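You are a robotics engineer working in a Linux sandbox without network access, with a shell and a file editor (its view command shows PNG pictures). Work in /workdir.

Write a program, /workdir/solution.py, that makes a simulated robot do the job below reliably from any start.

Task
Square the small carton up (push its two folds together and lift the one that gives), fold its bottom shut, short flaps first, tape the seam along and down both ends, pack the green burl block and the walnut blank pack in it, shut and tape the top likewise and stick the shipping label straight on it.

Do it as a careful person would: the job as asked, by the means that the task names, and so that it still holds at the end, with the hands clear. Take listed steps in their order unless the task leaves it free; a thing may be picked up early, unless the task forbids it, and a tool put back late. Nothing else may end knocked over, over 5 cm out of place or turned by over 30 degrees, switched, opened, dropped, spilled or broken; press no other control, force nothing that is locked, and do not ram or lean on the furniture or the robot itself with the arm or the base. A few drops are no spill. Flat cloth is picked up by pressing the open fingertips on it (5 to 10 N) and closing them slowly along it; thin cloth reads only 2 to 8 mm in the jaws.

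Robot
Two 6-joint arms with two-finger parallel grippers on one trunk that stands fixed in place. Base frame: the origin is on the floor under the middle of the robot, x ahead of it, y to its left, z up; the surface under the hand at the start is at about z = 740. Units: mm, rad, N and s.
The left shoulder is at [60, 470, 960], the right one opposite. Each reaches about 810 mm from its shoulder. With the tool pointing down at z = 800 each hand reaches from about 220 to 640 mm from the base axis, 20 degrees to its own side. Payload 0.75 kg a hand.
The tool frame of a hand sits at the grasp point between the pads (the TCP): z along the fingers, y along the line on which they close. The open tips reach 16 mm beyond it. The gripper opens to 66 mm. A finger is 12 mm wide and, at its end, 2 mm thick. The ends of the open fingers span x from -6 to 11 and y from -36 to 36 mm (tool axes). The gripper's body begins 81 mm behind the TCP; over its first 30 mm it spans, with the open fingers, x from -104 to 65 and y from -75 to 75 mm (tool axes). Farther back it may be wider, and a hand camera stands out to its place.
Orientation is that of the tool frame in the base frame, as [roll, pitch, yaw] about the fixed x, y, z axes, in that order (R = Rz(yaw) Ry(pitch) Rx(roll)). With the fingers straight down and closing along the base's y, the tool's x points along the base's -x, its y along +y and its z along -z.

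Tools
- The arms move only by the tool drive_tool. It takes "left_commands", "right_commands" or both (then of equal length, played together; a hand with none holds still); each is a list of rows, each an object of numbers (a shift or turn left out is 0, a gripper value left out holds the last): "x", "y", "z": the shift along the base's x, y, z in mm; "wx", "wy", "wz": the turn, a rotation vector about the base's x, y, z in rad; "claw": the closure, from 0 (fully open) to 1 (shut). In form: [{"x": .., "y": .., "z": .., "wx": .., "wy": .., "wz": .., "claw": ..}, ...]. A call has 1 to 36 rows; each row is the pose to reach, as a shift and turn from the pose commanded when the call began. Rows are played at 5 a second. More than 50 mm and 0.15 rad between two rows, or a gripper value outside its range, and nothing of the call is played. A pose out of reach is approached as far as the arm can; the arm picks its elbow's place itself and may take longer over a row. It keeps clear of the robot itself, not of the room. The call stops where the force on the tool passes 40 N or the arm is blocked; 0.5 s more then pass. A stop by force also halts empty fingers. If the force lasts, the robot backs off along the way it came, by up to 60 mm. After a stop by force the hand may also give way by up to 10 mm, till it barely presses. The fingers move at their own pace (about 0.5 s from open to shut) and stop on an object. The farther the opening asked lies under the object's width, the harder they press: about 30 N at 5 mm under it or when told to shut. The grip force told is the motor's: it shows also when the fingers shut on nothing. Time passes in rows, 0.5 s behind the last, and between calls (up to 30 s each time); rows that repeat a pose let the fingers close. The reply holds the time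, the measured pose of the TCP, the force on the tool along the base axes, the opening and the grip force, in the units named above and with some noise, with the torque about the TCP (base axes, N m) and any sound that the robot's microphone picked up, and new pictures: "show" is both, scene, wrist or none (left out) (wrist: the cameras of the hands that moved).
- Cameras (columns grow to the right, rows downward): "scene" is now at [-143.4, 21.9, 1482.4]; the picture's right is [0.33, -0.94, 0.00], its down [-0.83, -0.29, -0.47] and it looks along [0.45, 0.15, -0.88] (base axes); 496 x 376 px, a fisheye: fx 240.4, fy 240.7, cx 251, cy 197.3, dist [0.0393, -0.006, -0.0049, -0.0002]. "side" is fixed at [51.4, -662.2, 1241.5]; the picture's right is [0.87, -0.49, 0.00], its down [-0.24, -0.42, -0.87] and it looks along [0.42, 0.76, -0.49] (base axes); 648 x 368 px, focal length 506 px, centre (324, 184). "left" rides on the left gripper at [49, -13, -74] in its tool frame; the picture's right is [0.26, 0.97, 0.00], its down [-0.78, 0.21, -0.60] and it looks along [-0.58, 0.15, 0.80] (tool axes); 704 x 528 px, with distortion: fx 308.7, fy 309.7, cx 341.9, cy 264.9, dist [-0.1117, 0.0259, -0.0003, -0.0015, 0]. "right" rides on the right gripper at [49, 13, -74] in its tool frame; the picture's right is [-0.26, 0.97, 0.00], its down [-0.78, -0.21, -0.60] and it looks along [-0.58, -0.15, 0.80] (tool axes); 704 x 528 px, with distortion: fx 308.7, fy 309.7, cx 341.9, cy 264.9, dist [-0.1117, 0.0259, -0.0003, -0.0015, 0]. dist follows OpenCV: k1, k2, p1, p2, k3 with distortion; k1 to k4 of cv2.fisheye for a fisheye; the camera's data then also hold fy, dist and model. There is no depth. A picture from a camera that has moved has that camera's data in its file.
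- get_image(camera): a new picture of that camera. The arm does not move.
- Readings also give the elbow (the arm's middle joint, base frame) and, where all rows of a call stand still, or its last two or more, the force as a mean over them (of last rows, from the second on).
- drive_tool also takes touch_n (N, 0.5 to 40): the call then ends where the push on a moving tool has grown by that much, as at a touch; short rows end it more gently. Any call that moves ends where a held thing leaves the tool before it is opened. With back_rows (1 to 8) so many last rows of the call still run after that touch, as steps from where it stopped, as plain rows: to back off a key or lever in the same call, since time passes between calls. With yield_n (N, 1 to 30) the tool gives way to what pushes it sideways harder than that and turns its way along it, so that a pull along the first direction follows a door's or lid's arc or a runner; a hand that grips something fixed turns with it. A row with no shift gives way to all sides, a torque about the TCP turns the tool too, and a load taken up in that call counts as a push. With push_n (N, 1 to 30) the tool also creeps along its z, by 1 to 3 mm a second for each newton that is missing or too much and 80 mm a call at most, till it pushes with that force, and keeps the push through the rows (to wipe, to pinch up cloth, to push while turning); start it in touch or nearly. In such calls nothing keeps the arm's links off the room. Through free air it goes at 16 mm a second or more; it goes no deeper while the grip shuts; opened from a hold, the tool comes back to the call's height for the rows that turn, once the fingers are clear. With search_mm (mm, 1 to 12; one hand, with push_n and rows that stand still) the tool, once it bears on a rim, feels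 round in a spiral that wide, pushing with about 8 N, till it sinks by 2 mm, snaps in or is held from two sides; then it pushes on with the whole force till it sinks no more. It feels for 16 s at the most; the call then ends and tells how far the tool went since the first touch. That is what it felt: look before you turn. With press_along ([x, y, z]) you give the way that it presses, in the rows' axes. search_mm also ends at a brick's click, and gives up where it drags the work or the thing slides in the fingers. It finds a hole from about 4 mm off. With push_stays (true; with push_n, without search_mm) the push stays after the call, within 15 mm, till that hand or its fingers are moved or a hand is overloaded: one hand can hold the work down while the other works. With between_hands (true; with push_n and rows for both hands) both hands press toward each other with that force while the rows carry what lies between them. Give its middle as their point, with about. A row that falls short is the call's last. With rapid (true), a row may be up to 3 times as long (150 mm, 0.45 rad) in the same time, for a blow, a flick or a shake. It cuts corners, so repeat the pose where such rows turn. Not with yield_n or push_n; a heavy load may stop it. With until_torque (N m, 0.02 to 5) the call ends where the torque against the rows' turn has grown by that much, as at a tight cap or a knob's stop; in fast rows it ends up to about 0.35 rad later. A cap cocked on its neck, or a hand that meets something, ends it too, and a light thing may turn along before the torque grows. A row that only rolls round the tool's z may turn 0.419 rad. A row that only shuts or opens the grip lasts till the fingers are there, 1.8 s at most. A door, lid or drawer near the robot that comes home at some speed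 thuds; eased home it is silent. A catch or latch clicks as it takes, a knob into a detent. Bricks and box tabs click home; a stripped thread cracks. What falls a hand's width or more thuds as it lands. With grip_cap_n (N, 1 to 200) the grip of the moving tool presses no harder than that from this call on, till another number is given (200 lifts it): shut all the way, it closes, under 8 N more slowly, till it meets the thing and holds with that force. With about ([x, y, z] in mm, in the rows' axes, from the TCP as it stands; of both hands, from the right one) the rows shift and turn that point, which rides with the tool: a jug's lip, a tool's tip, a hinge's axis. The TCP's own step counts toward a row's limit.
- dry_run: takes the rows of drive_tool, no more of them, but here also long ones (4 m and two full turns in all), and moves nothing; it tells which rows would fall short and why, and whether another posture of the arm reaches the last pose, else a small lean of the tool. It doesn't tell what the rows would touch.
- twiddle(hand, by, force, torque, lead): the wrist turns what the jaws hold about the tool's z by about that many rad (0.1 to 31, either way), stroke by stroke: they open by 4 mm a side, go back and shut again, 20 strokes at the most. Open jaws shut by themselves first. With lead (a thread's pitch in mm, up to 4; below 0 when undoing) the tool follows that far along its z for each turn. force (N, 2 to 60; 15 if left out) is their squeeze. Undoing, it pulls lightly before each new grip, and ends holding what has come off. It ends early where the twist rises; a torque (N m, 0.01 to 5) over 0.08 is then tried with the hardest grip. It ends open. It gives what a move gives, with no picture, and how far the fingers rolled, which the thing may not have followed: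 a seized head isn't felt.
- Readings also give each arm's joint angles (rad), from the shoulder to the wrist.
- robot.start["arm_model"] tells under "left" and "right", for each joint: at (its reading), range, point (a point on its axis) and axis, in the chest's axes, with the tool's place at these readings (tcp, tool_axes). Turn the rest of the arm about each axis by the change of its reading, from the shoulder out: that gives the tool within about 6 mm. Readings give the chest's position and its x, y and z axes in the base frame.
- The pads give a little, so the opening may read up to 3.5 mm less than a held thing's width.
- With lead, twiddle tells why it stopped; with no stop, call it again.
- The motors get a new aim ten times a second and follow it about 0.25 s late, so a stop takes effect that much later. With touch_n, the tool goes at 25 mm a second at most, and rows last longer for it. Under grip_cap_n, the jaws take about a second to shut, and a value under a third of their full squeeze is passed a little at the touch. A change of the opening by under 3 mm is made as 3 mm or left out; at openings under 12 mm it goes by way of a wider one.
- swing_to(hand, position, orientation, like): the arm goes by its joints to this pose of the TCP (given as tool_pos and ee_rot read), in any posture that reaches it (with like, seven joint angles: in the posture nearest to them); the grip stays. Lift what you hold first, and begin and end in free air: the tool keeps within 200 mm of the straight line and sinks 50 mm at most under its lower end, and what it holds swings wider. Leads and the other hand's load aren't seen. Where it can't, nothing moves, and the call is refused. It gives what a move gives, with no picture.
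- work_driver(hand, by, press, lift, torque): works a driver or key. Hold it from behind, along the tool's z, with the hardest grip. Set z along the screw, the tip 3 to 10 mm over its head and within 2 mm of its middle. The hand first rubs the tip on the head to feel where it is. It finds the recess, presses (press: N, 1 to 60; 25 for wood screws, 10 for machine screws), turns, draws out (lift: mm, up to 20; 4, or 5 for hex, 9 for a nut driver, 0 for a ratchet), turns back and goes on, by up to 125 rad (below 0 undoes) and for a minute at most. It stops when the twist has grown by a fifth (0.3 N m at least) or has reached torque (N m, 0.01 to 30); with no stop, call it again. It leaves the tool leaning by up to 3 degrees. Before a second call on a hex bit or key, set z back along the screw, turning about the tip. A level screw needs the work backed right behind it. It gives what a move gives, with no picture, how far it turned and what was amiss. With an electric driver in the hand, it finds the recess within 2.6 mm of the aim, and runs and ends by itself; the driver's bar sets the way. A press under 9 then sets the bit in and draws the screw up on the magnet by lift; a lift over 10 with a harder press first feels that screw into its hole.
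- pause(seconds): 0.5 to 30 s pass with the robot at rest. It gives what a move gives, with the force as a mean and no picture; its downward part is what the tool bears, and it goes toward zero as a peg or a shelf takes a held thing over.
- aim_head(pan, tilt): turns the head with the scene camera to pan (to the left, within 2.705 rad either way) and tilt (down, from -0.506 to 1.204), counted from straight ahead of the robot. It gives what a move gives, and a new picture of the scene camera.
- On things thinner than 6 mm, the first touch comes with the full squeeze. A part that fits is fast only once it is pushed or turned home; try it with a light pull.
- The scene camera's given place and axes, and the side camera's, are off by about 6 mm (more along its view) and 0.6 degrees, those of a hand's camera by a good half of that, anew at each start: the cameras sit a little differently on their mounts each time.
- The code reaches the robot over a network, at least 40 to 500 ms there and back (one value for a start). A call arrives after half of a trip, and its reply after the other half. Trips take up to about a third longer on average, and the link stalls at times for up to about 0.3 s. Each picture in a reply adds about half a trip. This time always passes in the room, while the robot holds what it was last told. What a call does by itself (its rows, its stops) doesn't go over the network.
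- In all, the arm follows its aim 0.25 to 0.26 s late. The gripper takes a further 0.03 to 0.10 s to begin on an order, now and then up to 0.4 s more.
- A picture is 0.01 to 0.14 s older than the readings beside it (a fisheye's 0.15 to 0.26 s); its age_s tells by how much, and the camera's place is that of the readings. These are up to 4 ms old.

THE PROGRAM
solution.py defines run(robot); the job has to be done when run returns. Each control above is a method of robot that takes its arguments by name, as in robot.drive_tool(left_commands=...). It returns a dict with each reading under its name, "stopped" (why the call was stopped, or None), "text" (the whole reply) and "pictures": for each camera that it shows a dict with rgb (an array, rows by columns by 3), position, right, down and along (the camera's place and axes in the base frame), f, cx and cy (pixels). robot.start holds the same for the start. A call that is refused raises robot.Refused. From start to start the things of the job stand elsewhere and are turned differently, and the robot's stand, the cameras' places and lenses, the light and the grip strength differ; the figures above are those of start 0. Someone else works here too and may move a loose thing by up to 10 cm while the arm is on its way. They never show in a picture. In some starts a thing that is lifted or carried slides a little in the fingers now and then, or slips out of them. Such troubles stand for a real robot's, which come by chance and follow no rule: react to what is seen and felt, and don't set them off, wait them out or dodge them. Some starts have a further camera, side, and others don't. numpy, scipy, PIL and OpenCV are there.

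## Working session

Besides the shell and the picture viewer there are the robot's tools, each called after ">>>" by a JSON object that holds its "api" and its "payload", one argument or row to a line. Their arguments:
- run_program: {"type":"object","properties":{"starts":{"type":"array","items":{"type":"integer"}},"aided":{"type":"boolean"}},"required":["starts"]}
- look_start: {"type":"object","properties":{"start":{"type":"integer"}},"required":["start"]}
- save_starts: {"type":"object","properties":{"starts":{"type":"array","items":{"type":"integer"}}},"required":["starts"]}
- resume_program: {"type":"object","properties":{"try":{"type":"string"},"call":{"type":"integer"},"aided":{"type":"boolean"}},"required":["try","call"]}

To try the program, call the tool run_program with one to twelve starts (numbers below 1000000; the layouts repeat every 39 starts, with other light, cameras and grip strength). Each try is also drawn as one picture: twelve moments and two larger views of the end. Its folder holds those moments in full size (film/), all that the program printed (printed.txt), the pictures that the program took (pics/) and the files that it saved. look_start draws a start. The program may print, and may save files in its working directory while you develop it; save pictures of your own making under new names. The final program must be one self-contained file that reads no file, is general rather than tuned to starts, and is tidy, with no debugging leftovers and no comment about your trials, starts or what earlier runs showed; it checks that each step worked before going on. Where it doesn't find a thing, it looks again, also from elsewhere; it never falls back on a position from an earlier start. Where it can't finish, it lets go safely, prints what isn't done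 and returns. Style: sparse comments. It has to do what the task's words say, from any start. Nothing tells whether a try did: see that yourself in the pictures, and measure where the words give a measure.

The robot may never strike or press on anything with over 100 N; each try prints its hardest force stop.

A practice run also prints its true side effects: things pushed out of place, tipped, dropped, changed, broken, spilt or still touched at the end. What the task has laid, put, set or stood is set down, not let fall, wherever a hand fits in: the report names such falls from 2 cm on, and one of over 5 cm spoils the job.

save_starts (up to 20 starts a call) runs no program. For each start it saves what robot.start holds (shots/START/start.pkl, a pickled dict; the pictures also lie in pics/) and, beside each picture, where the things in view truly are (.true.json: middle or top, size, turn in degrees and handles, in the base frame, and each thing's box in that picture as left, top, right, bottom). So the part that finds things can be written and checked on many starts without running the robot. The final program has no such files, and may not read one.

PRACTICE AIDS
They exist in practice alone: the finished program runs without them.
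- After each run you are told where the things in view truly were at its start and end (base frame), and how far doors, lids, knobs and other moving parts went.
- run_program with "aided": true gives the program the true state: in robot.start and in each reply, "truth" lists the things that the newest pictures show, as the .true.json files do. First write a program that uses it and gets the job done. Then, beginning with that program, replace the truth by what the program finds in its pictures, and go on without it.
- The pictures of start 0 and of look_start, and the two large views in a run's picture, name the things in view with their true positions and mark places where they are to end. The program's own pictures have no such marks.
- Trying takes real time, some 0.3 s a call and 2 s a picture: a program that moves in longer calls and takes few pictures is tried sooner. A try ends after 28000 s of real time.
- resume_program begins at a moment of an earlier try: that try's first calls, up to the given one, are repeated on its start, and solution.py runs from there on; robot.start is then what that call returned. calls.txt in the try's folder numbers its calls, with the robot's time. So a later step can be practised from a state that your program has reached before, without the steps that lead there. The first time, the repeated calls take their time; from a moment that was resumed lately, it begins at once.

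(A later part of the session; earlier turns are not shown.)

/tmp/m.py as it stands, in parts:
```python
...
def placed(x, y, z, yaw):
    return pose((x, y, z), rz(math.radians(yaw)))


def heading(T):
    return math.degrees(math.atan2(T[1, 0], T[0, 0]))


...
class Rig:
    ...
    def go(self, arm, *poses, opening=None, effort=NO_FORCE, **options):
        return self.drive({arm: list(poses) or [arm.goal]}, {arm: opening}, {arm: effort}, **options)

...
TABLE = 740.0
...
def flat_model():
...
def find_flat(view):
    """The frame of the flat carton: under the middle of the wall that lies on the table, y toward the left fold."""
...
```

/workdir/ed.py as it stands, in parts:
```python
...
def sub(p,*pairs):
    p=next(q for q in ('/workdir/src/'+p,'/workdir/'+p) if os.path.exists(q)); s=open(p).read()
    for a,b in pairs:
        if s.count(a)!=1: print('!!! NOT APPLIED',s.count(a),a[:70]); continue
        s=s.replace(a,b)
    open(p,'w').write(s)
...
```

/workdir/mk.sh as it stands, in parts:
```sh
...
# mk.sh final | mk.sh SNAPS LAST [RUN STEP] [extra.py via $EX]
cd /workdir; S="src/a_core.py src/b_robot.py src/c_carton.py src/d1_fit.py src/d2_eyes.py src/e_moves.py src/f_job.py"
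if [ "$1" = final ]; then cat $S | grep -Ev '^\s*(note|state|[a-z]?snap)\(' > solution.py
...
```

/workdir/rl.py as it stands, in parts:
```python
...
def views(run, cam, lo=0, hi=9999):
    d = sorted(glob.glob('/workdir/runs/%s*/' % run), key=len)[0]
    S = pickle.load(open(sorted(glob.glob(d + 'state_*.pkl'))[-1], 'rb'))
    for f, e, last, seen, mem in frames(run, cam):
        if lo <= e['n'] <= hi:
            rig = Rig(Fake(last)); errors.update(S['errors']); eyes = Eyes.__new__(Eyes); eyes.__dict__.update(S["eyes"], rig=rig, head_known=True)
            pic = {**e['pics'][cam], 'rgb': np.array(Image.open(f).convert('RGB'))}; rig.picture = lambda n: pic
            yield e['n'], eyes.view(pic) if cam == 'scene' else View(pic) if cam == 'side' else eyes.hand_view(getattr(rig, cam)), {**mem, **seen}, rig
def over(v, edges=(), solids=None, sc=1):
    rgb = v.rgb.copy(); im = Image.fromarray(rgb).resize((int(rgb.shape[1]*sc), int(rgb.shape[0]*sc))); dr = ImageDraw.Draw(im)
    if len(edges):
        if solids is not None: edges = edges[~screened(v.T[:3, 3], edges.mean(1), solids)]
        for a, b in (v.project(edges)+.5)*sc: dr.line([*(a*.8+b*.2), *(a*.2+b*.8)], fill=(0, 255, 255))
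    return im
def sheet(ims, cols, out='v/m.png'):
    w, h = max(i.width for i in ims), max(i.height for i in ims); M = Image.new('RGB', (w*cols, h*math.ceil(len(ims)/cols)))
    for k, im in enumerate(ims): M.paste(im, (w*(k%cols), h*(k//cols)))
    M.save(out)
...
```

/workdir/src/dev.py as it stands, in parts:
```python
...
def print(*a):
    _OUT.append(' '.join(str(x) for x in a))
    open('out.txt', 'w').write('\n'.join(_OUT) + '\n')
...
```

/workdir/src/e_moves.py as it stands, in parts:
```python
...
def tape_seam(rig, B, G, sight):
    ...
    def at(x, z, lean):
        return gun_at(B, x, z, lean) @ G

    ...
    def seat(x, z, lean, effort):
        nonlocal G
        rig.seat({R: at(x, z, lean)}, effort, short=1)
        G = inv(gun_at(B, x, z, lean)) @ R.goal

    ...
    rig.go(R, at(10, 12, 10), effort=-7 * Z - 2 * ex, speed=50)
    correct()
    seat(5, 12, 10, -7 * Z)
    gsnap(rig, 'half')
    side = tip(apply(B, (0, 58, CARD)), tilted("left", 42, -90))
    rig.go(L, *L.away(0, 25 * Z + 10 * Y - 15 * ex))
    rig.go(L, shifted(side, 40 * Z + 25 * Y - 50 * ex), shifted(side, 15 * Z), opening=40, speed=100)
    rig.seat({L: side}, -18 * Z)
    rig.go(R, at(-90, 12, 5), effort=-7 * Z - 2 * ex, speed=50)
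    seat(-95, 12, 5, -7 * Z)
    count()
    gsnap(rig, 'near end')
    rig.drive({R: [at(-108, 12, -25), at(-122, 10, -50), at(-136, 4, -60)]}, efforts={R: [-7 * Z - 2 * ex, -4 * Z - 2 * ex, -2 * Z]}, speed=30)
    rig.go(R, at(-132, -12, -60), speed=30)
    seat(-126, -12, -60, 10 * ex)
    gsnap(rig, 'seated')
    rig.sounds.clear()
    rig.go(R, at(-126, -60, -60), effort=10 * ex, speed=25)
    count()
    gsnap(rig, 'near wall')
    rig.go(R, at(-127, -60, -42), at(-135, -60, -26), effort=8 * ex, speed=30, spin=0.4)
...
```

```bash
cd /workdir && cat src/f_job.py; cat src/dev.py
```

```text
LOOKS = ((-0.1, 0.8), (0.35, 0.75), (-0.55, 0.75))
SHUT = (90, 90, 90, 90)
GROUND = pose((0, 0, TABLE - 50)), vec(2000, 2000, 50)
LABEL_SPOT = pose((0, -30, CARD))
STAND = pose(PLATFORM.mean(0) - 50 * Z), (PLATFORM[2] - PLATFORM[0]) / 2 + (18, 0, 60)


def near(A, B, mm, deg):
    return np.linalg.norm(A[:2, 3] - B[:2, 3]) < mm and gap(A, B)[1] < math.radians(deg)


def flare(box):
    return max(-box.flaps[::2].min(), 0)


def footprint(T, half):
    return apply(T, outline(CORNERS[[1, 3, 7, 5]] * half, [8] * 4)[:, 0])


def block_box(name, A):
    half = BLOCKS[name][0] / 2
    return shifted(A, half[2] * Z), half


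class Job:
    def __init__(self, robot):
        self.rig = Rig(robot)
        self.eyes = Eyes(self.rig)
        self.blocks, self.packed, self.held = {}, [], None
        self.box, self.gun_grip, self.tries = None, GUN_GRIP, 0
        self.heights = [4.8, 4.2, 5.5, 4.6, 6.5]

    def steps(self):
        return [("look the table over", self.survey), ("make room", self.make_room), ("square the carton up", self.square_up),
                ("stand it on end", self.stand_up), ("fold the bottom shut", self.shut_bottom), ("tape the bottom", self.tape),
                ("turn it over", self.turn_over), ("pack the blocks", self.pack), ("fold the top shut", self.shut_top), ("tape the top", self.tape),
                ("stick the label on", self.stick_label), ("put the tape gun back", self.tidy_up)]

    def attempt(self, step):
        for self.tries in range(5):
            try:
                return step()
            except Failed as why:
                note('  FAILED: %s' % why)
                trouble = why
                self.back_off()
        raise trouble

    def back_off(self):
        rig = self.rig
        for arm in (rig.right, rig.left):
            with suppress(Failed):
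                rig.go(arm, arm.read, opening=None if arm.weight else max(arm.opening, 40), hold=2)
                rig.go(arm, *arm.away(20 * Z - 25 * arm.goal[:3, 2], 80 * Z - 55 * arm.goal[:3, 2]), speed=80)
        with suppress(Failed):
            self.lay_gun_down()
        with suppress(Failed):
            rest(rig)

    def turn_head(self, pan, tilt):
        return self.rig.call("aim_head", pan=pan, tilt=tilt)["pictures"]["scene"]

    def find(self, what, finder):
        """Look for a thing; if need be, with the free arms drawn back and from other sides."""
        rig = self.rig
        found = finder(self.eyes.view(rig.picture("scene")))
        if found is None:
            note('  %s not seen at once' % what)
            free = [a for a in (rig.left, rig.right) if not (a.weight or a.effort.any() or a.opening < 12)]
            if free:
                rest(rig, *free)
            for look in LOOKS[::-1]:
                if found is None or look == LOOKS[0]:
                    view = self.eyes.view(self.turn_head(*look))
                    found = finder(view) if found is None else found
        if found is None:
            raise Failed(f"{what} can't be seen")
        return found

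    def see(self, *guesses, **spread):
        """Find the carton near one of the states that it may be in, or else farther off."""
        def finder(view):
            fits = [find_carton(view, box, **spread) for box in guesses]
            for d in sorted(grid((-50, 0, 50), range(-150, 151, 50)), key=np.linalg.norm):
                if max(found for _, found in fits) < 0.64:
                    fits += [find_carton(view, Carton(box.stance, box.state + np.pad(d, (0, 7))), **{**spread, "spread": (25, 25, 14)}) for box in guesses]
            box, found = max(fits, key=lambda fit: fit[1])
            csnap(self.rig, box, found)
            return box if found > (0.66 if box.stance == "lying" else 0.57) else None

        return self.keep(self.find("the carton", finder))

    def keep(self, box):
        self.box, self.rig.obstacles["carton"] = box, box.bounds()
        return box

    def see_flat(self):
        box = Carton.at("lying", self.find("the flat carton", find_flat), angle=2)
        csnap(self.rig, box, 1)
        return self.keep(box)

    def see_blocks(self):
        """A block that is out of sight has the other one lying on it."""
        names = [name for name in BLOCKS if name not in self.packed and name != self.held]

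        def finder(view):
            found = {name: find_block(view, name, TABLE) for name in names}
            seen = [A for A in found.values() if A is not None]
            if len(seen) == len(names) and (len(seen) < 2 or gap(*seen)[0] > 42):
                return found
            if len(names) == 2 and self.piled:
                upper, lower = sorted(names, key=lambda name: name != self.piled)
                A = find_block(view, upper, TABLE + BLOCKS[lower][0][2])
                return None if A is None else {upper: A, lower: placed(*A[:2, 3], TABLE, heading(A))}

        self.blocks = self.find("a block", finder)
        self.piled = next((name for name, A in self.blocks.items() if A[2, 3] > TABLE), None)
        bsnap(self.rig, self.blocks)
        return self.blocks

    def things(self, *but):
        return [STAND, self.feeder[0], (self.label, vec(*LABEL / 2 + 10, 8))] + [block_box(name, A) for name, A in self.blocks.items() if name not in but]

    def left_limit(self, name):
        """How far to the left the table is free of this block; in line with the carton the left hand needs more room."""
        p = footprint(*block_box(name, self.blocks[name]))
        return (p[:, 1] + np.interp(np.abs(p[:, 0] - self.x), (50, 90), (0, 40))).min()

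    def survey(self):
        rest(self.rig)
        for pan in (0.0, 0.3, -0.3):
            if not self.eyes.head_known:
                self.eyes.calibrate_head(self.turn_head(pan, 1.15))
        self.x = max(350, find_table_edge(self.eyes.view(self.turn_head(*LOOKS[0]))) + 96)
        self.label = self.find("the label", find_label)
        self.feeder = [(self.label @ pose((26, 0, -38)), vec(59, 60, 38)), (self.label, vec(*LABEL / 2, 1))]
        self.gun_home = self.see_gun()
        self.piled = None
        self.see_blocks()
        C = self.see_flat().base
        marks = [(flat_model(), C)] + [(block_model(name), A) for name, A in self.blocks.items()]
        for arm, y in ((self.rig.left, -15), (self.rig.right, -75)):
            views = []
            for T in gazes(arm.side, apply(C, y * Y), self.things()):
                self.rig.travel({arm: T}, {arm: 66})
                views.append(self.eyes.hand_view(arm))
            rest(self.rig, arm)
            self.eyes.calibrate_arm(arm.side, views, marks)

    def make_room(self):
        self.clear_blocks()
        x, y = max(356, self.x - 36), min(self.box.base[1, 3], min(map(self.left_limit, self.blocks)) - 345)
        spots = (placed(x, np.clip(y, -228 + 0.6 * (x - 356), -120), TABLE, 0) for x in (x, x - 10, x - 20))
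        self.flat_spot = best(spots, lambda C: clearance([left_stop(C, 130, 0), left_stop(C, 190, 30)], self.feeder), 14)
        view = self.eyes.view(self.rig.picture("scene"))
        self.parking = parking(view, self.see_gun(), self.flat_spot)
        note('  spot %s parking %s %.0f' % (self.flat_spot[:2, 3], self.parking[:2, 3], heading(self.parking)))
        self.move_gun(self.parking)

    def hover(self, arm, finder, planner, checker):
        """Take a hand to the beginning of its path to a thing, and make sure that nobody has moved the thing meanwhile."""
        A = finder()
        for _ in range(3):
            path = planner(A)
            self.rig.travel({arm: posture(arm.side, *path)}, {arm: 66})
            if checker(self.eyes.hand_view(arm), A):
                return path
            rest(self.rig, arm)
            before, A = A, finder()
            if near(before, A, 6, 4):
                break
        path = planner(A)
        self.rig.travel({arm: posture(arm.side, *path)})
        return path

    def see_gun(self):
        return self.find("the tape gun", find_gun)

    def move_gun(self, goal):
        rig = self.rig
        turn_gun(rig, self.hover(rig.right, self.see_gun, lambda A: easiest("right", turnings(A, goal), [GROUND]), gun_seen_at))
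        rest(rig, rig.right)
        if not near(self.see_gun(), goal, 30, 15):
            raise Failed("the tape gun isn't where it was to go")

    def clear_blocks(self):
        """Lay a block that is in the way of the work on the other one."""
        if self.held is None:
            self.see_blocks()
            name = min(self.blocks, key=self.left_limit)
            if self.piled or self.left_limit(name) > 95:
                return
            self.draw_out(max(self.blocks, key=self.left_limit))
            self.fetch(name)
        name, L = self.held, self.rig.left
        rest(self.rig, L)
        self.see_blocks()
        (lower, A), = self.blocks.items()
        down = at_block(shifted(A, BLOCKS[lower][0][2] * Z), BLOCKS[name][0][2], self.things(lower))[1]
        self.piled = name
        self.put([shifted(down, d * Z) for d in (70, 15, -2)])
        rest(self.rig, L)
        self.see_blocks()

    def label_gap(self, name, A):
        """How far a block at A, and the fingers that take it, stay from the label."""
        path = at_block(A, BLOCKS[name][0][2], self.things(name))
        return min(clearance(path, self.feeder, HULL), outside(footprint(placed(*A[:2, 3], LABEL_Z, heading(A)), BLOCKS[name][0] * (0.5, 0.5, 0)), *self.feeder[1]).min())

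    def hover_at_block(self, name, *holds):
        return self.hover(self.rig.left, lambda: self.see_blocks()[name], lambda A: at_block(A, BLOCKS[name][0][2], self.things(name), *holds),
                          lambda view, A: block_seen_at(view, name, A))

    def draw_out(self, name):
        """A block that lies too near the label is taken by its end and drawn away from it."""
        if self.label_gap(name, self.blocks[name]) < 7:
            path = self.hover_at_block(name, ((28, 30), (28, 45), (42, 48), (55, 50)))
            shift = best((-d * self.label[:3, 0] for d in range(15, 70, 8)), lambda d: self.label_gap(name, shifted(self.blocks[name], d)), 16)
            draw_block(self.rig, path, shift)
            rest(self.rig, self.rig.left)

    def fetch(self, name):
        rig, height = self.rig, BLOCKS[name][0][2]
        for _ in range(4):
            try:
                self.draw_out(name)
                self.way_back = self.hover_at_block(name)
                if self.label_gap(name, self.blocks[name]) < 4:
                    raise Failed("a block lies too near the label")
                take_block(rig, self.way_back, height)
                self.held = name
                return
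            except Failed as why:
                note('  retry: %s' % why)
                trouble = why
                rig.go(rig.left, *rig.left.away(0, 60 * Z), opening=66)
                rest(rig, rig.left)
        raise trouble

    def put(self, path):
        try:
            put_block(self.rig, path)
        finally:
            self.held = self.held if self.rig.left.weight else None

    def square_up(self):
        rig, bends = self.rig, 0
        if self.tries:
            self.see_tube(self.box.base, (4, 20, 40, 62, 85), (0, 40))
            self.clear_blocks()
        else:
            self.see_flat()
        for _ in range(12):
            C, angle = self.box.base, self.box.angle
            if angle > 87 - 4 * bends:
                return
            if angle < 30 and not near(C, self.flat_spot, *((16, 6) if angle < 9 else (40, 12))):
                self.see_tube(drag(rig, C, self.flat_spot, ON_FLAT, self.things(), 60 + 2.5 * angle), (angle / 2,), (0, 30))
            elif angle < 9:
                crack_open(rig, C, self.heights[0])
                self.heights.append(self.heights.pop(0))
                self.see_tube(C, (4, 18), (12,))
            else:
                C = raise_walls(rig, C, angle)
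                bends += 1
                overbend(rig, C, 5 * bends)
                rest(rig)
                self.see_tube(C, (78, 92), (-10, 15, 40))
        raise Failed("the walls won't stand square")

    def see_tube(self, C, angles, shifts):
        box = self.see(*(Carton.at("lying", C @ pose(y * Y), angle=a) for a in angles for y in shifts), walls=8, flaps=2)
        return self.see_flat() if box.angle < 6 else box

    def handy(self, plan):
        return comfort(tumble_paths(*plan)[0], self.things())

    def tip_over(self, plans, stance, yaw):
        """Tumble the carton by the most comfortable of these plans, and see that it stands as it should."""
        plan = best(plans, self.handy, 0.12)
        self.tumbled = Carton.at(stance, plan[1] @ placed(0, 0, 0, yaw))
        tumble(self.rig, *plan)
        if self.see(self.tumbled, self.box, walls=12).stance != stance:
            raise Failed("the carton slipped")

    def stand_up(self):
        if self.tries and self.see(self.box, self.tumbled).stance == "on flaps":
            return
        box = self.box
        start = placed(*box.frame[:3, 3], box.yaw)
        ends = (placed(max(370, self.x), y, TABLE + FLAP + DEEP / 2, 0) for y in (-140, -160, -180, -200, -215))
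        # With one fingertip above the other, the hands keep the loose walls square.
        self.tip_over(((start, end, LONG + 2 * CARD, TABLE + 172, (90, 180), (tilt, 103), -28) for end in ends for tilt in (95, 85)), "on flaps", -90)

    def turn_over(self):
        def handy(B):
            return max(map(self.handy, self.flips(B)))

        if self.tries and self.see(self.box, self.tumbled).stance == "on bottom":
            return
        for _ in range(2):
            if handy(self.box.rim) < 0.05:
                self.shove(best((self.rim_at(x, y, -12) for y in (-150, -175, -200) for x in (375, 355, 335) if x > self.x - 45), handy, 0.18))
        self.tip_over(self.flips(self.box.rim), "on bottom", 0)

    def shove(self, spot):
        spot = drag(self.rig, self.box.rim, spot, ON_SHUT, self.things())
        self.see(Carton.at(self.box.stance, spot, SHUT), self.box, flaps=2)

    def flips(self, B):
        ends = (placed(x, y, TABLE + CARD + DEEP / 2 + 12, 0) for y in (-180, -195) for x in (max(375, self.x), 395, 358, 342) if x > self.x - 40)
        return ((shifted(B, -(DEEP / 2 + 12) * Z), end, SHORT + 2 * CARD, TABLE + 185, (180, 0), (102.5, 77.5)) for end in ends)

    def rim_at(self, x, y, yaw):
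        return placed(x, y, self.box.rim[2, 3], yaw)

    def top_spot(self):
        return self.rim_at(max(365, self.x), -85, -33)

    def shut_bottom(self):
        self.shut(self.rim_at(max(352, self.x - 38), -115, -23))

    def shut_top(self):
        self.shut(self.top_spot())

    def shut(self, spot):
        """Ends with the left hand holding both long flaps down."""
        rig, box = self.rig, self.box
        self.spot = spot
        if self.tries:
            box = self.see(*(Carton.at(box.stance, box.base, (a, b, a, b)) for a, b in ((-25, 0), (0, 85), (50, 85), (90, 90))), flaps=18)
< truncated lines 334-336 >
...x.rim, spot], box.flaps[0]), spot)
                release_flap(rig)
                box = self.see(self.box, spread=(8, 8, 4))
            fold_short_flaps(rig, box.rim, 12 + 4 * self.tries)
            approach(rig, long_paths(box.rim, flare(box)), 30)
            box = self.see(Carton.at(box.stance, box.base, (box.flaps[0], 88, box.flaps[2], 88)), spread=(8, 8, 4))
            if box.flaps[1::2].min() < 76:
                raise Failed("the short flaps sprang back")
        if box.flaps[::2].min() < 80:
            fold_long_flaps(rig, box.rim, flare(box))
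            box = self.see(Carton.at(box.stance, box.base, SHUT), spread=(8, 8, 4), flaps=2)
        elif not near(box.rim, spot, 25, 9):
            self.shove(spot)
        straddle(rig, self.box.rim)
        rest(rig, rig.right)
        self.see(self.box, spread=(6, 6, 3), flaps=2)

    def tape(self):
        rig = self.rig
        if self.tries:
            self.shut(self.spot)
        self.fetch_gun()
        B = self.box.rim
        rig.travel({rig.right: posture("right", *taping(B))})
        gsnap(rig, 'hover')
        T = self.sight(rig.right.read @ inv(GUN_GRIP))
        if T is None or np.any(np.greater(gap(self.gun_grip, GUN_GRIP), (40, 0.28))):
            raise Failed("the tape gun has shifted in the hand")
        rips = tape_seam(rig, B, inv(T) @ rig.right.goal, self.sight)
        note('  rips %s' % rips)
        self.lay_gun_down()
        rest(rig, rig.left)
        self.check_tape()

    def check_tape(self):
        """The head sees the seam and the near end; the right hand looks at the far end."""
        rig = self.rig
        box = self.see(self.box, flaps=2)
        _, seam, near_end = tape_shares(self.eyes.view(rig.picture("scene")), box)
        rig.travel({rig.right: behind(box.rim)}, {rig.right: 66})
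        far_end = tape_shares(self.eyes.hand_view(rig.right), box)[0]
        rest(rig, rig.right)
        note('  tape %.2f %.2f %.2f' % (far_end, seam, near_end))
        if min(far_end, near_end) < 0.5 or seam < 0.8:
            raise Failed("the tape doesn't cover the seam and both ends")

    def sight(self, T):
        T = self.eyes.held_gun(T, self.box)
        note('   sight', None if T is None else I(apply(inv(self.box.rim) @ T, ROLLER) - CARD * Z))
        if T is not None:
            self.gun_grip = inv(T) @ self.rig.right.read
        return T

    def lead(self, G, spot):
        """Slide the carton by its flap till it is seen at the spot; returns the grip as it then is."""
        for _ in range(3):
            slide(self.rig, G, spot)
            box = self.see(Carton.at(self.box.stance, spot, self.box.flaps))
            G = inv(box.rim) @ self.rig.right.goal
            if near(box.rim, spot, 8, 3):
                break
        return G

    def fetch_gun(self):
        rig = self.rig
        for _ in range(4):
            gun = self.see_gun()
            try:
                if ease("right", raising(gun))[0] < 0:
                    self.move_gun(self.parking)
                take_gun(rig, self.hover(rig.right, self.see_gun, raising, gun_seen_at))
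                self.gun_grip = GUN_GRIP
                return
            except Failed as why:
                note('  retry: %s' % why)
                trouble = why
                if rig.right.weight:
                    break
                rig.go(rig.right, *rig.right.away(0, 70 * Z), opening=56)
                rest(rig, rig.right)
        raise trouble

    def lay_gun_down(self):
        if self.rig.right.weight:
            put_gun(self.rig, self.parking, self.gun_grip)

    def pack(self):
        rig, box = self.rig, self.box
        if self.tries:
            box = self.see(box, flaps=20)
        if box.flaps[::2].max() > -25:
            spread_flaps(rig, box.rim)
            box = self.see(Carton.at(box.stance, box.base, (-50, 0, -50, 0)))
        rest(rig, rig.left)
        aside = self.rim_at(box.base[0, 3], -180, 0)

        def suits(B):
            walls = footprint(B, vec(LONG / 2 + CARD, SHORT / 2 + CARD, LABEL_Z - B[2, 3]))
            return min(comfort({"left": packing(B, TABLE, 34)}), *(outside(walls, *part).min() / 50 for part in self.feeder))

        spot = best((self.rim_at(x, y, yaw) for x in (min(self.x, 365), 345, 325) for y in (-70, -50, -90) for yaw in (3, 15, -9)), suits)
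        G = take_flap(rig, [box.rim, aside, spot, self.top_spot()], box.flaps[0])
        while len(self.packed) < len(BLOCKS):
            if self.held is None:
                slide(rig, G, aside)
                self.keep(Carton.at(box.stance, aside, box.flaps))
                self.see_blocks()
                self.fetch(self.piled or next(iter(self.blocks)))
            name, floor = self.held, TABLE + CARD + sum(BLOCKS[name][0][2] for name in self.packed)
            height = BLOCKS[name][0][2]
            rig.travel({rig.left: posture("left", *packing(spot, floor, height))})
            G = self.lead(G, spot)
            self.put(packing(self.box.rim @ pose((0, 0, 9, -9, 0)[self.tries] * Y), floor, height))
            hsnap(rig, 'packed')
            self.packed.append(name)
            self.blocks.pop(name, None)
            rest(rig, rig.left)
        self.lead(G, self.top_spot())
        release_flap(rig)
        self.see(self.box, spread=(8, 8, 4))

    def stick_label(self):
        rig, L = self.rig, self.rig.left
        box = self.see(self.box, flaps=2)
        if not L.weight and not near(box.rim, self.top_spot(), 45, 14):
            self.shove(self.top_spot())
        P = self.box.rim @ LABEL_SPOT
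        if L.weight or not (self.tries and self.label_at(self.eyes.view(rig.picture("scene")), P) is not None):
            self.label = self.label if L.weight else self.find("the label", find_label)
            take, lay = label_paths(self.label, P, [*self.feeder, self.box.bounds()])
            if not L.weight:
                self.way_back = take[4:1:-2]
                take_label(rig, take)
            rig.travel({L: posture("left", *lay)})
            if self.label_at(self.eyes.view(rig.picture("scene")), self.label) is not None:
                L.carry()
                raise Failed("the label stayed on the feeder")
            lay_label(rig, lay, P)
        else:
            rig.travel({rig.right: thumb(P, 42, 40)}, {rig.right: 44})
        press_label(rig, P)
        rest(rig)
        P = self.see(self.box, flaps=2).rim @ LABEL_SPOT
        A = self.find("the label on the carton", lambda view: self.label_at(view, P))
        note('  label', I((inv(P) @ A)[:2, 3]), '%.1f' % heading(inv(P) @ A))
        if not near(A, P, 25, 8):
            raise Failed("the label lies askew")

    @staticmethod
    def label_at(view, P):
        A = fit_level(view, label_model(), (*P[:2, 3], heading(P)), P[2, 3], 0.4, (8, 8, 6))
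        return A if A is not None and view.shows(on(A, grid((-52, 0, 20, 52), (-32, 0, 32))), white) > 0.4 else None

    def tidy_up(self):
        self.move_gun(self.gun_home)

    def let_go(self):
        """Put what the left hand still holds back where it came from."""
        rig, L = self.rig, self.rig.left
        if L.weight:
            over, down = self.way_back[:2]
            rig.travel({L: posture("left", over, down)})
            rig.go(L, down, speed=60)
            L.carry()
            rig.go(L, down, down, down @ pose(-60 * Z), opening=60)
            rest(rig)


def run(robot):
    job = Job(robot)
    steps = job.steps()
    for k, (name, step) in enumerate(steps):
        try:
            job.attempt(step)
        except Failed as why:
            with suppress(Failed):
                job.let_go()
            print(f"Stopped because {why}. Not done: {', '.join(name for name, _ in steps[k:])}.")
            return
    print("The carton is packed, taped and labelled.")


import sys, pickle, json, traceback, time as _time
np.set_printoptions(precision=1, suppress=True, linewidth=200)
LOG, _OUT = [], []
def print(*a):
    _OUT.append(' '.join(str(x) for x in a))
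    open('out.txt', 'w').write('\n'.join(_OUT) + '\n')
note = print
def I(a): return str(np.round(a).astype(int).tolist()).replace(',', '')
class Spy:
    def __init__(self, robot):
        self.r, self.start, self.Refused, self.n, self.k = robot, robot.start, robot.Refused, 0, 0
        self.truth = {t['name']: t for t in robot.start.get('truth', [])}
        self.fresh = self.last = robot.start
        self.seen = {}
    def __getattr__(self, name):
        f = getattr(self.r, name)
        def g(**a):
            r = f(**a)
            self.n += 1; self.k += 1
            self.fresh = r
            if 'left_tool_pos' in r: self.last = r
            if 'truth' in r: self.seen = {t['name']: t for t in r.get('truth', [])}
            for t in r.get('truth', []): self.truth[t['name']] = t
            LOG.append(dict(n=self.n, k=self.k, name=name, args=a, reply={k: v for k, v in r.items() if k != 'pictures'},
                            pics={c: {k: v for k, v in p.items() if k != 'rgb'} for c, p in r.get('pictures', {}).items()}))
            if r.get('stopped') and 'as much as was asked' not in r['stopped']: print('  [%d] STOPPED %s' % (self.n, r['stopped'][:70]))
            for k in r:
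                if ('heard' in k or 'reach' in k) and 'rip' not in str(r[k]): print('  [%d] %s: %s' % (self.n, k, str(r[k])[:90]))
            return r
        return g
NAMES = ['front', 'left', 'back', 'right']
def true_frame(rig):
    seen, mem = rig.robot.seen, rig.robot.truth
    get = lambda n, d=0: mem['small carton ' + n]['now'] if 'small carton ' + n in mem else d
    ang = next((seen['small carton %s wall' % n]['now'] if n != 'back' else 180 - seen['small carton back wall']['now'] for n in NAMES[1:] if 'small carton %s wall' % n in seen), get('left wall', 90))
    up, lo = [get(n + ' top flap') for n in NAMES], [get(n + ' bottom flap') for n in NAMES]
    names = ['small carton'] + ['small carton %s wall' % n for n in NAMES[1:]] + ['small carton %s %s flap' % (n, e) for e in ('top', 'bottom') for n in NAMES]
    pairs = [(P[0][:3, 3], seen[n]['centre']) for n, P in zip(names, panels(ang, up, lo)) if n in seen]
    if len(pairs) < 3: return None
    A, B = (np.array(a, float) for a in zip(*pairs))
    Rm = Rotation.align_vectors(B - B.mean(0), A - A.mean(0))[0].as_matrix()
    return pose(B.mean(0) - Rm @ A.mean(0), Rm), ang, up, lo
def true_carton(rig):
    t = true_frame(rig)
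    if t is None: return None
    F, ang, up, lo = t
    if F[2, 1] > 0.99:
        C = F @ pose((75 * math.cos(math.radians(ang)), 0, 0), LYING.T)
        return Carton('lying', (*C[:2, 3], heading(C), ang, 0, *up))
    if F[2, 2] < -0.99:
        C = F @ pose(R=rot(Y, 180)); b = Carton('on flaps', (*F[:2, 3], heading(C), 180 - ang, F[2, 3] - 866.5, lo[0], lo[3], lo[2], lo[1]))
    elif F[2, 2] > 0.99: b = Carton('on bottom', (*F[:2, 3], heading(F), ang, F[2, 3] - 794.1, *up))
    else: return None
    if not -135 < b.yaw < 45: b = Carton(b.stance, (*b.state[:2], (b.yaw + 360) % 360 - 180, *b.state[3:5], *np.roll(b.flaps, 2)))
    return b
def tbox(rig):
    b = true_carton(rig)
    if b is not None: return '%s %s' % (b.stance[-5:], I(b.state))
    t = true_frame(rig)
    return '?' if t is None else 'TILTED %s z%s ang%.0f' % (I(t[0][:3, 3]), I(t[0][:3, 2] * 100), t[1])
def head(rig): return '[%d t%.0f]' % (rig.robot.n, rig.last['time_s'])
def state(rig, tag='', more=''):
    print(head(rig), tag, *('| %s e%s F%s g%.0f' % (a.side[0].upper(), I(a.read[:3, 3] - a.goal[:3, 3]), I(a.force), a.opening) for a in (rig.left, rig.right)), more)
def snap(rig, tag=''):
    state(rig, tag, tbox(rig))
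def csnap(rig, box, found):
    print(head(rig), 'see', box.stance[-5:], I(box.state), '%.2f' % found, 'true', tbox(rig))
def tthing(rig, n):
    t = rig.robot.seen.get(n)
    return '-' if t is None else '%s y%d t%d' % (I(t['centre']), t['yaw'], t['tilt'])
def bsnap(rig, blocks):
    print(head(rig), *('%s %s y%d true %s;' % (n[:5], I(A[:3, 3]), heading(A), tthing(rig, n)) for n, A in blocks.items()))
def hsnap(rig, tag):
    if SNAPS:
        print(head(rig), tag, 'L', I(rig.left.read[:3, 3]), 'g%.0f' % rig.left.opening, *(tthing(rig, n) for n in BLOCKS))
def lsnap(rig, tag):
    if SNAPS:
        state(rig, tag, tthing(rig, 'shipping label'))
def gsnap(rig, tag):
    R = rig.right
    if not SNAPS: return
    b, t = true_carton(rig), rig.robot.seen.get('red tape gun')
    s = '%s %s: %s' % (head(rig), tag, tbox(rig))
    if t is None and SNAPS > 1:
        rig.picture('right'); t = rig.robot.seen.get('red tape gun')
    if b is not None and t is not None:
        c, h = np.array(t['centre'], float), np.array(t['handles'][0], float)
        Rm = Rotation.align_vectors([unit(h - c), R.read[:3, 1]], [unit(vec(-94, -17, 0)), GUN_GRIP[:3, 1]], weights=[10, 1])[0].as_matrix()
        G = pose(c - Rm @ vec(0, 0, 29), Rm); W, rel = inv(b.rim) @ G, inv(G) @ R.read
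        s += ' | roller %s lean %.0f roll %.0f | grip %s phi %.0f pry %.0f' % (I(apply(W, ROLLER) - CARD * Z), math.degrees(math.atan2(-W[0, 0], -W[2, 0])), math.degrees(math.asin(W[1, 0])), I(rel[:3, 3]), math.degrees(math.atan2(rel[0, 2], -rel[2, 2])), math.degrees(math.asin(rel[0, 1])))
    Bt = (b.rim if b is not None else np.eye(4))[:3, :3].T
    print(s, 'g%.0f e%s F%s M%s' % (R.opening, I(Bt @ (R.read[:3, 3] - R.goal[:3, 3])), I(Bt @ R.force), I(Bt @ R.moment / 10)))
SIDE = []
def run(robot):
    spy = Spy(robot)
    SIDE.extend(robot.start.get('pictures', {}))
    job = Job(spy); rig = job.rig
    first = 0
    if RESUME:
        d = pickle.load(open(RESUME, 'rb')); first = d['step']
        job.__dict__.update(d['job']); job.eyes.__dict__.update(d['eyes'], head_known=True); errors.update(d['errors']); rig.obstacles = d['obstacles']; spy.k = spy.n = d['k'] + 2; spy.truth = {**d['truth'], **spy.truth}; SIDE.extend(d['side'])
        if 'box' in d: job.box = job.tumbled = Carton(*d['box'])
        for a in (rig.left, rig.right): a.__dict__.update(d[a.side])
    try:
        for k, (name, step) in list(enumerate(job.steps()))[first:]:
            d = dict(step=k, job={n: v for n, v in job.__dict__.items() if n not in ('rig', 'eyes', 'box', 'tumbled')}, eyes={n: v for n, v in job.eyes.__dict__.items() if n != 'rig'}, errors=errors, obstacles=rig.obstacles, k=spy.k, truth=spy.truth, side=SIDE,
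                     **{a.side: {n: v for n, v in a.__dict__.items() if n != 'rig'} for a in (rig.left, rig.right)})
            if job.box: d['box'] = job.box.stance, job.box.state
            pickle.dump(d, open('state_%d.pkl' % k, 'wb'))
            print('== %d %s: call %d t=%.0f' % (k, name, spy.k, rig.last['time_s']))
            if k > LAST: break
            job.attempt(step)
        print('== END t=%.0f' % rig.last['time_s'], tbox(rig))
    except Exception:
        e = sys.exc_info(); print('EXC', repr(e[1]), [(f.name, f.lineno) for f in traceback.extract_tb(e[2])][-5:])
    finally:
        pickle.dump(LOG, open('log.pkl', 'wb'))
```

```bash
cd /workdir && cat rl.py q44.py q47.py s.sh; ls runs | tail -30; ls runs/083_start20*/pics | head -20; head -20 runs/083_start20*/out.txt
```

```text
"""Replay a run's pictures with its calibration: views(run, cam) yields (call, view, truth, rig)."""
from plib import *
def views(run, cam, lo=0, hi=9999):
    d = sorted(glob.glob('/workdir/runs/%s*/' % run), key=len)[0]
    S = pickle.load(open(sorted(glob.glob(d + 'state_*.pkl'))[-1], 'rb'))
    for f, e, last, seen, mem in frames(run, cam):
        if lo <= e['n'] <= hi:
            rig = Rig(Fake(last)); errors.update(S['errors']); eyes = Eyes.__new__(Eyes); eyes.__dict__.update(S["eyes"], rig=rig, head_known=True)
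            pic = {**e['pics'][cam], 'rgb': np.array(Image.open(f).convert('RGB'))}; rig.picture = lambda n: pic
            yield e['n'], eyes.view(pic) if cam == 'scene' else View(pic) if cam == 'side' else eyes.hand_view(getattr(rig, cam)), {**mem, **seen}, rig
def over(v, edges=(), solids=None, sc=1):
    rgb = v.rgb.copy(); im = Image.fromarray(rgb).resize((int(rgb.shape[1]*sc), int(rgb.shape[0]*sc))); dr = ImageDraw.Draw(im)
    if len(edges):
        if solids is not None: edges = edges[~screened(v.T[:3, 3], edges.mean(1), solids)]
        for a, b in (v.project(edges)+.5)*sc: dr.line([*(a*.8+b*.2), *(a*.2+b*.8)], fill=(0, 255, 255))
    return im
def sheet(ims, cols, out='v/m.png'):
    w, h = max(i.width for i in ims), max(i.height for i in ims); M = Image.new('RGB', (w*cols, h*math.ceil(len(ims)/cols)))
    for k, im in enumerate(ims): M.paste(im, (w*(k%cols), h*(k//cols)))
    M.save(out)
def tag(im, s): ImageDraw.Draw(im).text((3, 3), str(s), fill=(255, 255, 0)); return im
from rl import *
import os
import sys
for s in sorted(map(int,os.listdir('shots'))):
    if s%2!=int(sys.argv[1]): continue
    st=pickle.load(open(f'shots/{s}/start.pkl','rb')); rig=Rig(Fake(st)); rig.picture=lambda n:st['pictures'][n]; eyes=Eyes(rig); pic=st['pictures']['scene']
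    c={t['name']:t for t in json.load(open(f'shots/{s}/pics/000_scene.true.json'))['things']}.get('small carton')
    eyes.calibrate_head(pic); C=find_flat(eyes.view(pic))
    if c: print(s,'' if eyes.head_known else 'UNCAL',None if C is None else '%.0f,%.0f,%.0f;'%(*(C[:2,3]-c['centre'][:2]),heading(C)-c['yaw']-90),end=' ')
from rl import *
import sys,re
np.set_printoptions(precision=1,suppress=True,linewidth=200)
def I(a): return str(np.round(a).astype(int).tolist()).replace(',', '')
import plib; plib.I=I; plib.note=lambda *a:print(*a[2:])
def bench(run,side='right',truth=False):
    d=f'runs/{run}/'; S=pickle.load(open(d+'state_1.pkl','rb')); L=pickle.load(open(d+'log.pkl','rb'))
    C=Carton(*S['box']).base; vs=[]
    t0=next(t for e in L for t in e['reply'].get('truth',[]) if t['name']=='small carton')
    if truth: C=placed(*t0['centre'][:2],TABLE,t0['yaw']+90)
    marks=[(flat_model(),C)]+[(block_model(n),A) for n,A in S['job']['blocks'].items()]
    eyes=Eyes.__new__(Eyes); eyes.__dict__.update(S['eyes']); eyes.hand_mounts=dict(eyes.told_mounts)
    for f,e,last,seen,mem in frames(run,side):
        if 11<e['n']<=S['k']:
            eyes.rig=rig=Rig(Fake(last)); pic={**e['pics'][side],'rgb':np.array(Image.open(f).convert('RGB'))}; rig.picture=lambda n:pic
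            vs.append(eyes.hand_view(getattr(rig,side)))
    print(run[4:],'C',C[:2,3]-t0['centre'][:2],'%.1f'%(heading(C)-t0['yaw']-90),end=' ')
    eyes.calibrate_arm(side,vs,marks)
    out=[]
    for e in L:
        r=e['reply']; t=next((t for t in r.get('truth',[]) if t['name']=='red tape gun'),None)
        if side=='right' and t and 'right_tool_pos' in r and 19<r['right_finger_gap']<23 and t['tilt']>60 and r['right_tool_pos'][1]>-300:
            R=Rig.__new__(Rig); R.last=r; a=Arm.__new__(Arm); a.rig,a.side=R,'right'; T=a.read
            out.append(apply(inv(T),t['handles'][0])[1])
    if out: print('     handle y in tool',np.percentile(out,[20,50,80]))
    return vs,marks,eyes
if __name__=='__main__':
    for r in sys.argv[1:]: bench(r)
#!/bin/bash
# s.sh RUN: one short report per try
cd /workdir; for d in runs/$1*; do echo "## ${d#runs/} $(grep calibrated $d/out.txt | sed 's/.*\] \(\[[0-9 ]*\]\) \[[0-9 ]*\]$/\1/' | tr '\n' ' ') cracks $(grep -c '\] arc' $d/out.txt)"
grep -E '^==|FAILED|retry|not seen|EXC|STOPPED|reach|thud|rips|  tape|  label' $d/out.txt | grep -v 'left the tool' | sed -E 's/^== ([0-9]+) .*call ([0-9]+) t=.*/|\1@\2/; s/stopped in row [0-9]+ //; s/^ +//' | cut -c1-${2:-110} | uniq | tr '\n' ' ' | cut -c1-1100; echo; done
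072_start32
073_start1
073_start12
073_start3
074_start3
075_start3
076_start3
077_start3
078_start3
079_start3
080_start22
080_start3
080_start8
081_start22
081_start3
081_start9
082_start3
083_start1
083_start12
083_start14
083_start20
083_start22
083_start27
083_start29
083_start32
083_start9
084_start32
085_start32
086_start29
087_start32
000_left.json
000_left.png
000_right.json
000_right.png
000_scene.json
000_scene.png
000_side.json
000_side.png
001_left.json
001_left.png
002_right.json
002_right.png
007_scene.json
007_scene.png
008_scene.json
008_scene.png
009_scene.json
009_scene.png
010_scene.json
010_scene.png
== 0 look the table over: call 2 t=0
[10 t8] green [312 203 740] y-59 true [311 202 757] y121 t0; walnu [335 361 740] y13 true [335 360 751] y14 t0;
[11 t8] see lying [342 -2 0 2 0 0 0 0 0] 1.00 true ?
  calibrated left [ 2.4  2.  -0.9 -3.5  1.5 -0.6] [34.7  5.4 13.3] [-0.8 -1.2 -1.7] [32 23 27 23 27] [35 27 27 26 39]
  calibrated right [-1.3 -0.9  0.6 -1.4  1.6 -2. ] [12.6  8.9 -1.7] [ 0.1 -0.3 -6.5] [42 34 34 24 27] [56 50 63 26 55]
== 1 make room: call 33 t=60
[34 t60] green [312 203 740] y-59 true [311 202 757] y121 t0; walnu [335 362 740] y14 true [335 360 751] y14 t0;
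  spot [ 350.  -204.8] parking [ 480. -570.] -125
   gun shows [88 100]
== 2 square the carton up: call 46 t=85
[47 t85] see lying [342 -2 0 2 0 0 0 0 0] 1.00 true ?
  [49] left hand out of reach, approached as far as the arm can: row 2 (row 2: the arm would meet the robot's body; short by 24.0 mm and 0.0 rad)
  [50] left hand out of reach, approached as far as the arm can: row 1 (row 1: the arm would meet the robot's body; short by 30.0 mm and 0.017 rad)
     slack -6.0+-29.8 F [0 1 1] -6.0+-0.5 F [0 0 2]
  [51] left hand out of reach, approached as far as the arm can: row 1 (row 1: the arm would meet the robot's body; short by 30.0 mm and 0.017 rad)
     slack -14.0+-21.8 F [0 1 2] -6.5+0.4 F [0 0 0]
  [52] left hand out of reach, approached as far as the arm can: row 1 (row 1: the arm would meet the robot's body; short by 23.0 mm and 0.017 rad)
     slack -22.0+-13.8 F [0 1 2] -6.1+-0.0 F [0 0 0]
  [53] left hand out of reach, approached as far as the arm can: row 1 (row 1: the arm would meet the robot's body; short by 15.0 mm and 0.017 rad)
     slack -30.0+-5.9 F [0 0 1] -6.1+-0.0 F [0 1 2]
```

```bash
cd /workdir && cat plib.py | head -60; cat > q48.py <<'EOF'
from rl import *
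import sys
ims=[]
for run,lo,hi in (('083_start20',9,60),('083_start27',9,70)):
  for n,v,tr,rig in views(run,'scene',lo,hi):
    c=tr.get('small carton'); C=find_flat(v)
    print(run,n,c['centre'],c['yaw'],None if C is None else '%.0f,%.0f,%.1f;'%(*(C[:2,3]-c['centre'][:2]),heading(C)-c['yaw']-90))
    if run=='083_start20' and n in (11,58):
        T=placed(*c['centre'][:2],TABLE,c['yaw']+90)
        ims.append(over(v,flat_model()[0](T)[0],sc=2).crop((200,300,800,752)))
sheet(ims,2)
EOF
python3 q48.py
```

```text
from lib import *
import time
for f in ('b_robot','c_carton','d1_fit','d2_eyes','e_moves'): exec(open('/workdir/src/%s.py'%f).read())
class Fake:
    def __init__(s,st): s.start=st
def shot(s):
    st=pickle.load(open(f'shots/{s}/start.pkl','rb')); return Eyes(Rig(Fake(st))),st['pictures']['scene'],{t['name']:t for t in json.load(open(f'shots/{s}/pics/000_scene.true.json'))['things']}
def draw(view,edges,p,half=60,sc=5,solids=None):
    u,v=view.project(np.array(p,float)).astype(int); rgb=view.rgb.copy(); rgb[view.hidden>0]//=2; rgb[view.hidden>0,2]+=60
    im=Image.fromarray(rgb).crop((u-half,v-half,u+half,v+half)).resize((int(2*half*sc),)*2,Image.BICUBIC); d=ImageDraw.Draw(im)
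    if solids is not None: edges=edges[~screened(view.T[:3,3],edges.mean(1),solids)]
    for a,b in (view.project(edges)-(u-half,v-half)+.5)*sc: d.line([*(a*.8+b*.2),*(a*.2+b*.8)],fill=(0,255,255))
    return im

NAMES = ['front', 'left', 'back', 'right']
def truth_carton(seen, mem):
    get = lambda n, d=0: mem['small carton ' + n]['now'] if 'small carton ' + n in mem else d
    ang = next((seen['small carton %s wall' % n]['now'] if n != 'back' else 180 - seen['small carton back wall']['now'] for n in NAMES[1:] if 'small carton %s wall' % n in seen), get('left wall', 90))
    up, lo = [get(n + ' top flap') for n in NAMES], [get(n + ' bottom flap') for n in NAMES]
    names = ['small carton'] + ['small carton %s wall' % n for n in NAMES[1:]] + ['small carton %s %s flap' % (n, e) for e in ('top', 'bottom') for n in NAMES]
    pairs = [(P[0][:3, 3], seen[n]['centre']) for n, P in zip(names, panels(ang, up, lo)) if n in seen]
    if len(pairs) < 4: return None
    A, B = (np.array(a, float) for a in zip(*pairs))
    Rm = Rotation.align_vectors(B - B.mean(0), A - A.mean(0))[0].as_matrix()
    F = pose(B.mean(0) - Rm @ A.mean(0), Rm)
    if F[2, 1] > 0.99:
        C = F @ pose((-75 * math.cos(math.radians(ang)) * -1, 0, 0), LYING.T)
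        return Carton('lying', (*C[:2, 3], heading(C), ang, 0, *up))
    if F[2, 2] < -0.99:
        C = F @ pose(R=rot(Y, 180)); return Carton('on flaps', (*F[:2, 3], heading(C), 180 - ang, F[2, 3] - 866.5, lo[0], lo[3], lo[2], lo[1]))
    if F[2, 2] > 0.99: return Carton('on bottom', (*F[:2, 3], heading(F), ang, F[2, 3] - 794.1, *up))
def frames(run, cam='scene'):
    run = sorted(glob.glob('/workdir/runs/%s*/' % run), key=len)[0]
    log = pickle.load(open(run + 'log.pkl', 'rb')); files = sorted(glob.glob(run + 'pics/*_%s.png' % cam), key=lambda f: int(f.split('/')[-1].split('_')[0]))
    ents = []; last = None; mem = {}
    for e in log:
        r = e['reply']
        if 'left_tool_pos' in r: last = r
        seen = {t['name']: t for t in r.get('truth', [])}; mem = {**mem, **seen}
        if cam in e['pics']: ents.append((e, last, seen, mem))
    for f, (e, last, seen, mem) in zip(files[-len(ents):], ents):
        if last: yield f, e, last, seen, mem
def note(*a): pass
083_start20 9 [322.0, -3.0, 742.0] -88.0 4,2,-0.9;
083_start20 10 [322.0, -3.0, 742.0] -88.0 3,2,-0.8;
083_start20 11 [322.0, -3.0, 742.0] -88.0 4,1,-0.9;
083_start20 34 [322.0, -3.0, 742.0] -88.0 3,2,-0.9;
083_start20 35 [322.0, -3.0, 742.0] -88.0 4,2,-0.3;
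083_start20 36 [322.0, -3.0, 742.0] -88.0 4,2,-0.4;
083_start20 37 [322.0, -3.0, 742.0] -88.0 4,2,-0.9;
083_start20 46 [322.0, -3.0, 742.0] -88.0 3,2,-0.8;
083_start20 47 [322.0, -3.0, 742.0] -88.0 3,1,-0.7;
083_start20 57 [323.0, -8.0, 742.0] -89.0 74,73,2.4;
083_start20 58 [323.0, -8.0, 742.0] -89.0 75,75,2.0;
083_start27 9 [442.0, -94.0, 742.0] -116.0 4,0,-0.0;
083_start27 10 [442.0, -94.0, 742.0] -116.0 4,0,0.1;
083_start27 11 [442.0, -94.0, 742.0] -116.0 4,0,0.0;
083_start27 34 [442.0, -94.0, 742.0] -116.0 5,0,-0.2;
083_start27 35 [442.0, -94.0, 742.0] -116.0 5,0,-0.3;
083_start27 36 [442.0, -94.0, 742.0] -116.0 5,0,-0.2;
083_start27 37 [442.0, -94.0, 742.0] -116.0 5,0,-0.3;
083_start27 46 [442.0, -94.0, 742.0] -116.0 5,0,-0.3;
083_start27 47 [442.0, -94.0, 742.0] -116.0 5,0,-0.1;
083_start27 53 [352.0, -225.0, 742.0] -94.0 6,-16,-0.4;
083_start27 54 [352.0, -225.0, 742.0] -94.0 None
083_start27 58 [332.0, -195.0, 742.0] -92.0 8,-4,-0.1;
083_start27 59 [332.0, -195.0, 742.0] -92.0 9,1,-0.0;
083_start27 65 [338.0, -229.0, 742.0] -92.0 7,-2,0.7;
083_start27 66 [338.0, -229.0, 742.0] -92.0 9,-1,0.2;
```

```bash
cd /workdir && cat ed.py && python3 - <<'EOF'
from ed import *
sub('src/e_moves.py',
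("""    rig.go(R, at(-90, 12, 5), effort=-7 * Z - 2 * ex, speed=50)
    seat(-95, 12, 5, -7 * Z)
""","""    rig.go(R, at(-80, 12, 6), effort=-7 * Z - 2 * ex, speed=50)
    seat(-85, 12, 5, -7 * Z)
"""),
("""[at(-108, 12, -25), at(-122, 10, -50), at(-136, 4, -60)]}, efforts={R: [-7 * Z - 2 * ex, -4 * Z - 2 * ex, -2 * Z]}, speed=30)""",
"""[at(-97, 12, -4), at(-108, 12, -26), at(-122, 10, -50), at(-136, 4, -60)]}, speed=30,
              efforts={R: [-7 * Z - 2 * ex] * 2 + [-4 * Z - 2 * ex, -2 * Z]})"""))
EOF
./mk.sh 1 11 && rm -rf src_ctx13a && cp -r src src_ctx13a && free -m
```

```text
import os
def sub(p,*pairs):
    p=next(q for q in ('/workdir/src/'+p,'/workdir/'+p) if os.path.exists(q)); s=open(p).read()
    for a,b in pairs:
        if s.count(a)!=1: print('!!! NOT APPLIED',s.count(a),a[:70]); continue
        s=s.replace(a,b)
    open(p,'w').write(s)
def func(p,name,text):
    """replace a def (top level or method) by text"""
    import re
    p='/workdir/src/'+p; s=open(p).read()
    m=re.search(r'^( *)def %s\(.*\n(?:(?:\1 .*)?\n)*'%name,s+'\n',re.M)
    old=m[0].rstrip('\n'); open(p,'w').write(s.replace(old,text.strip('\n')))
               total        used        free      shared  buff/cache   available
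Mem:            3984         358        3440          13         411        3626
Swap:              0           0           0
```

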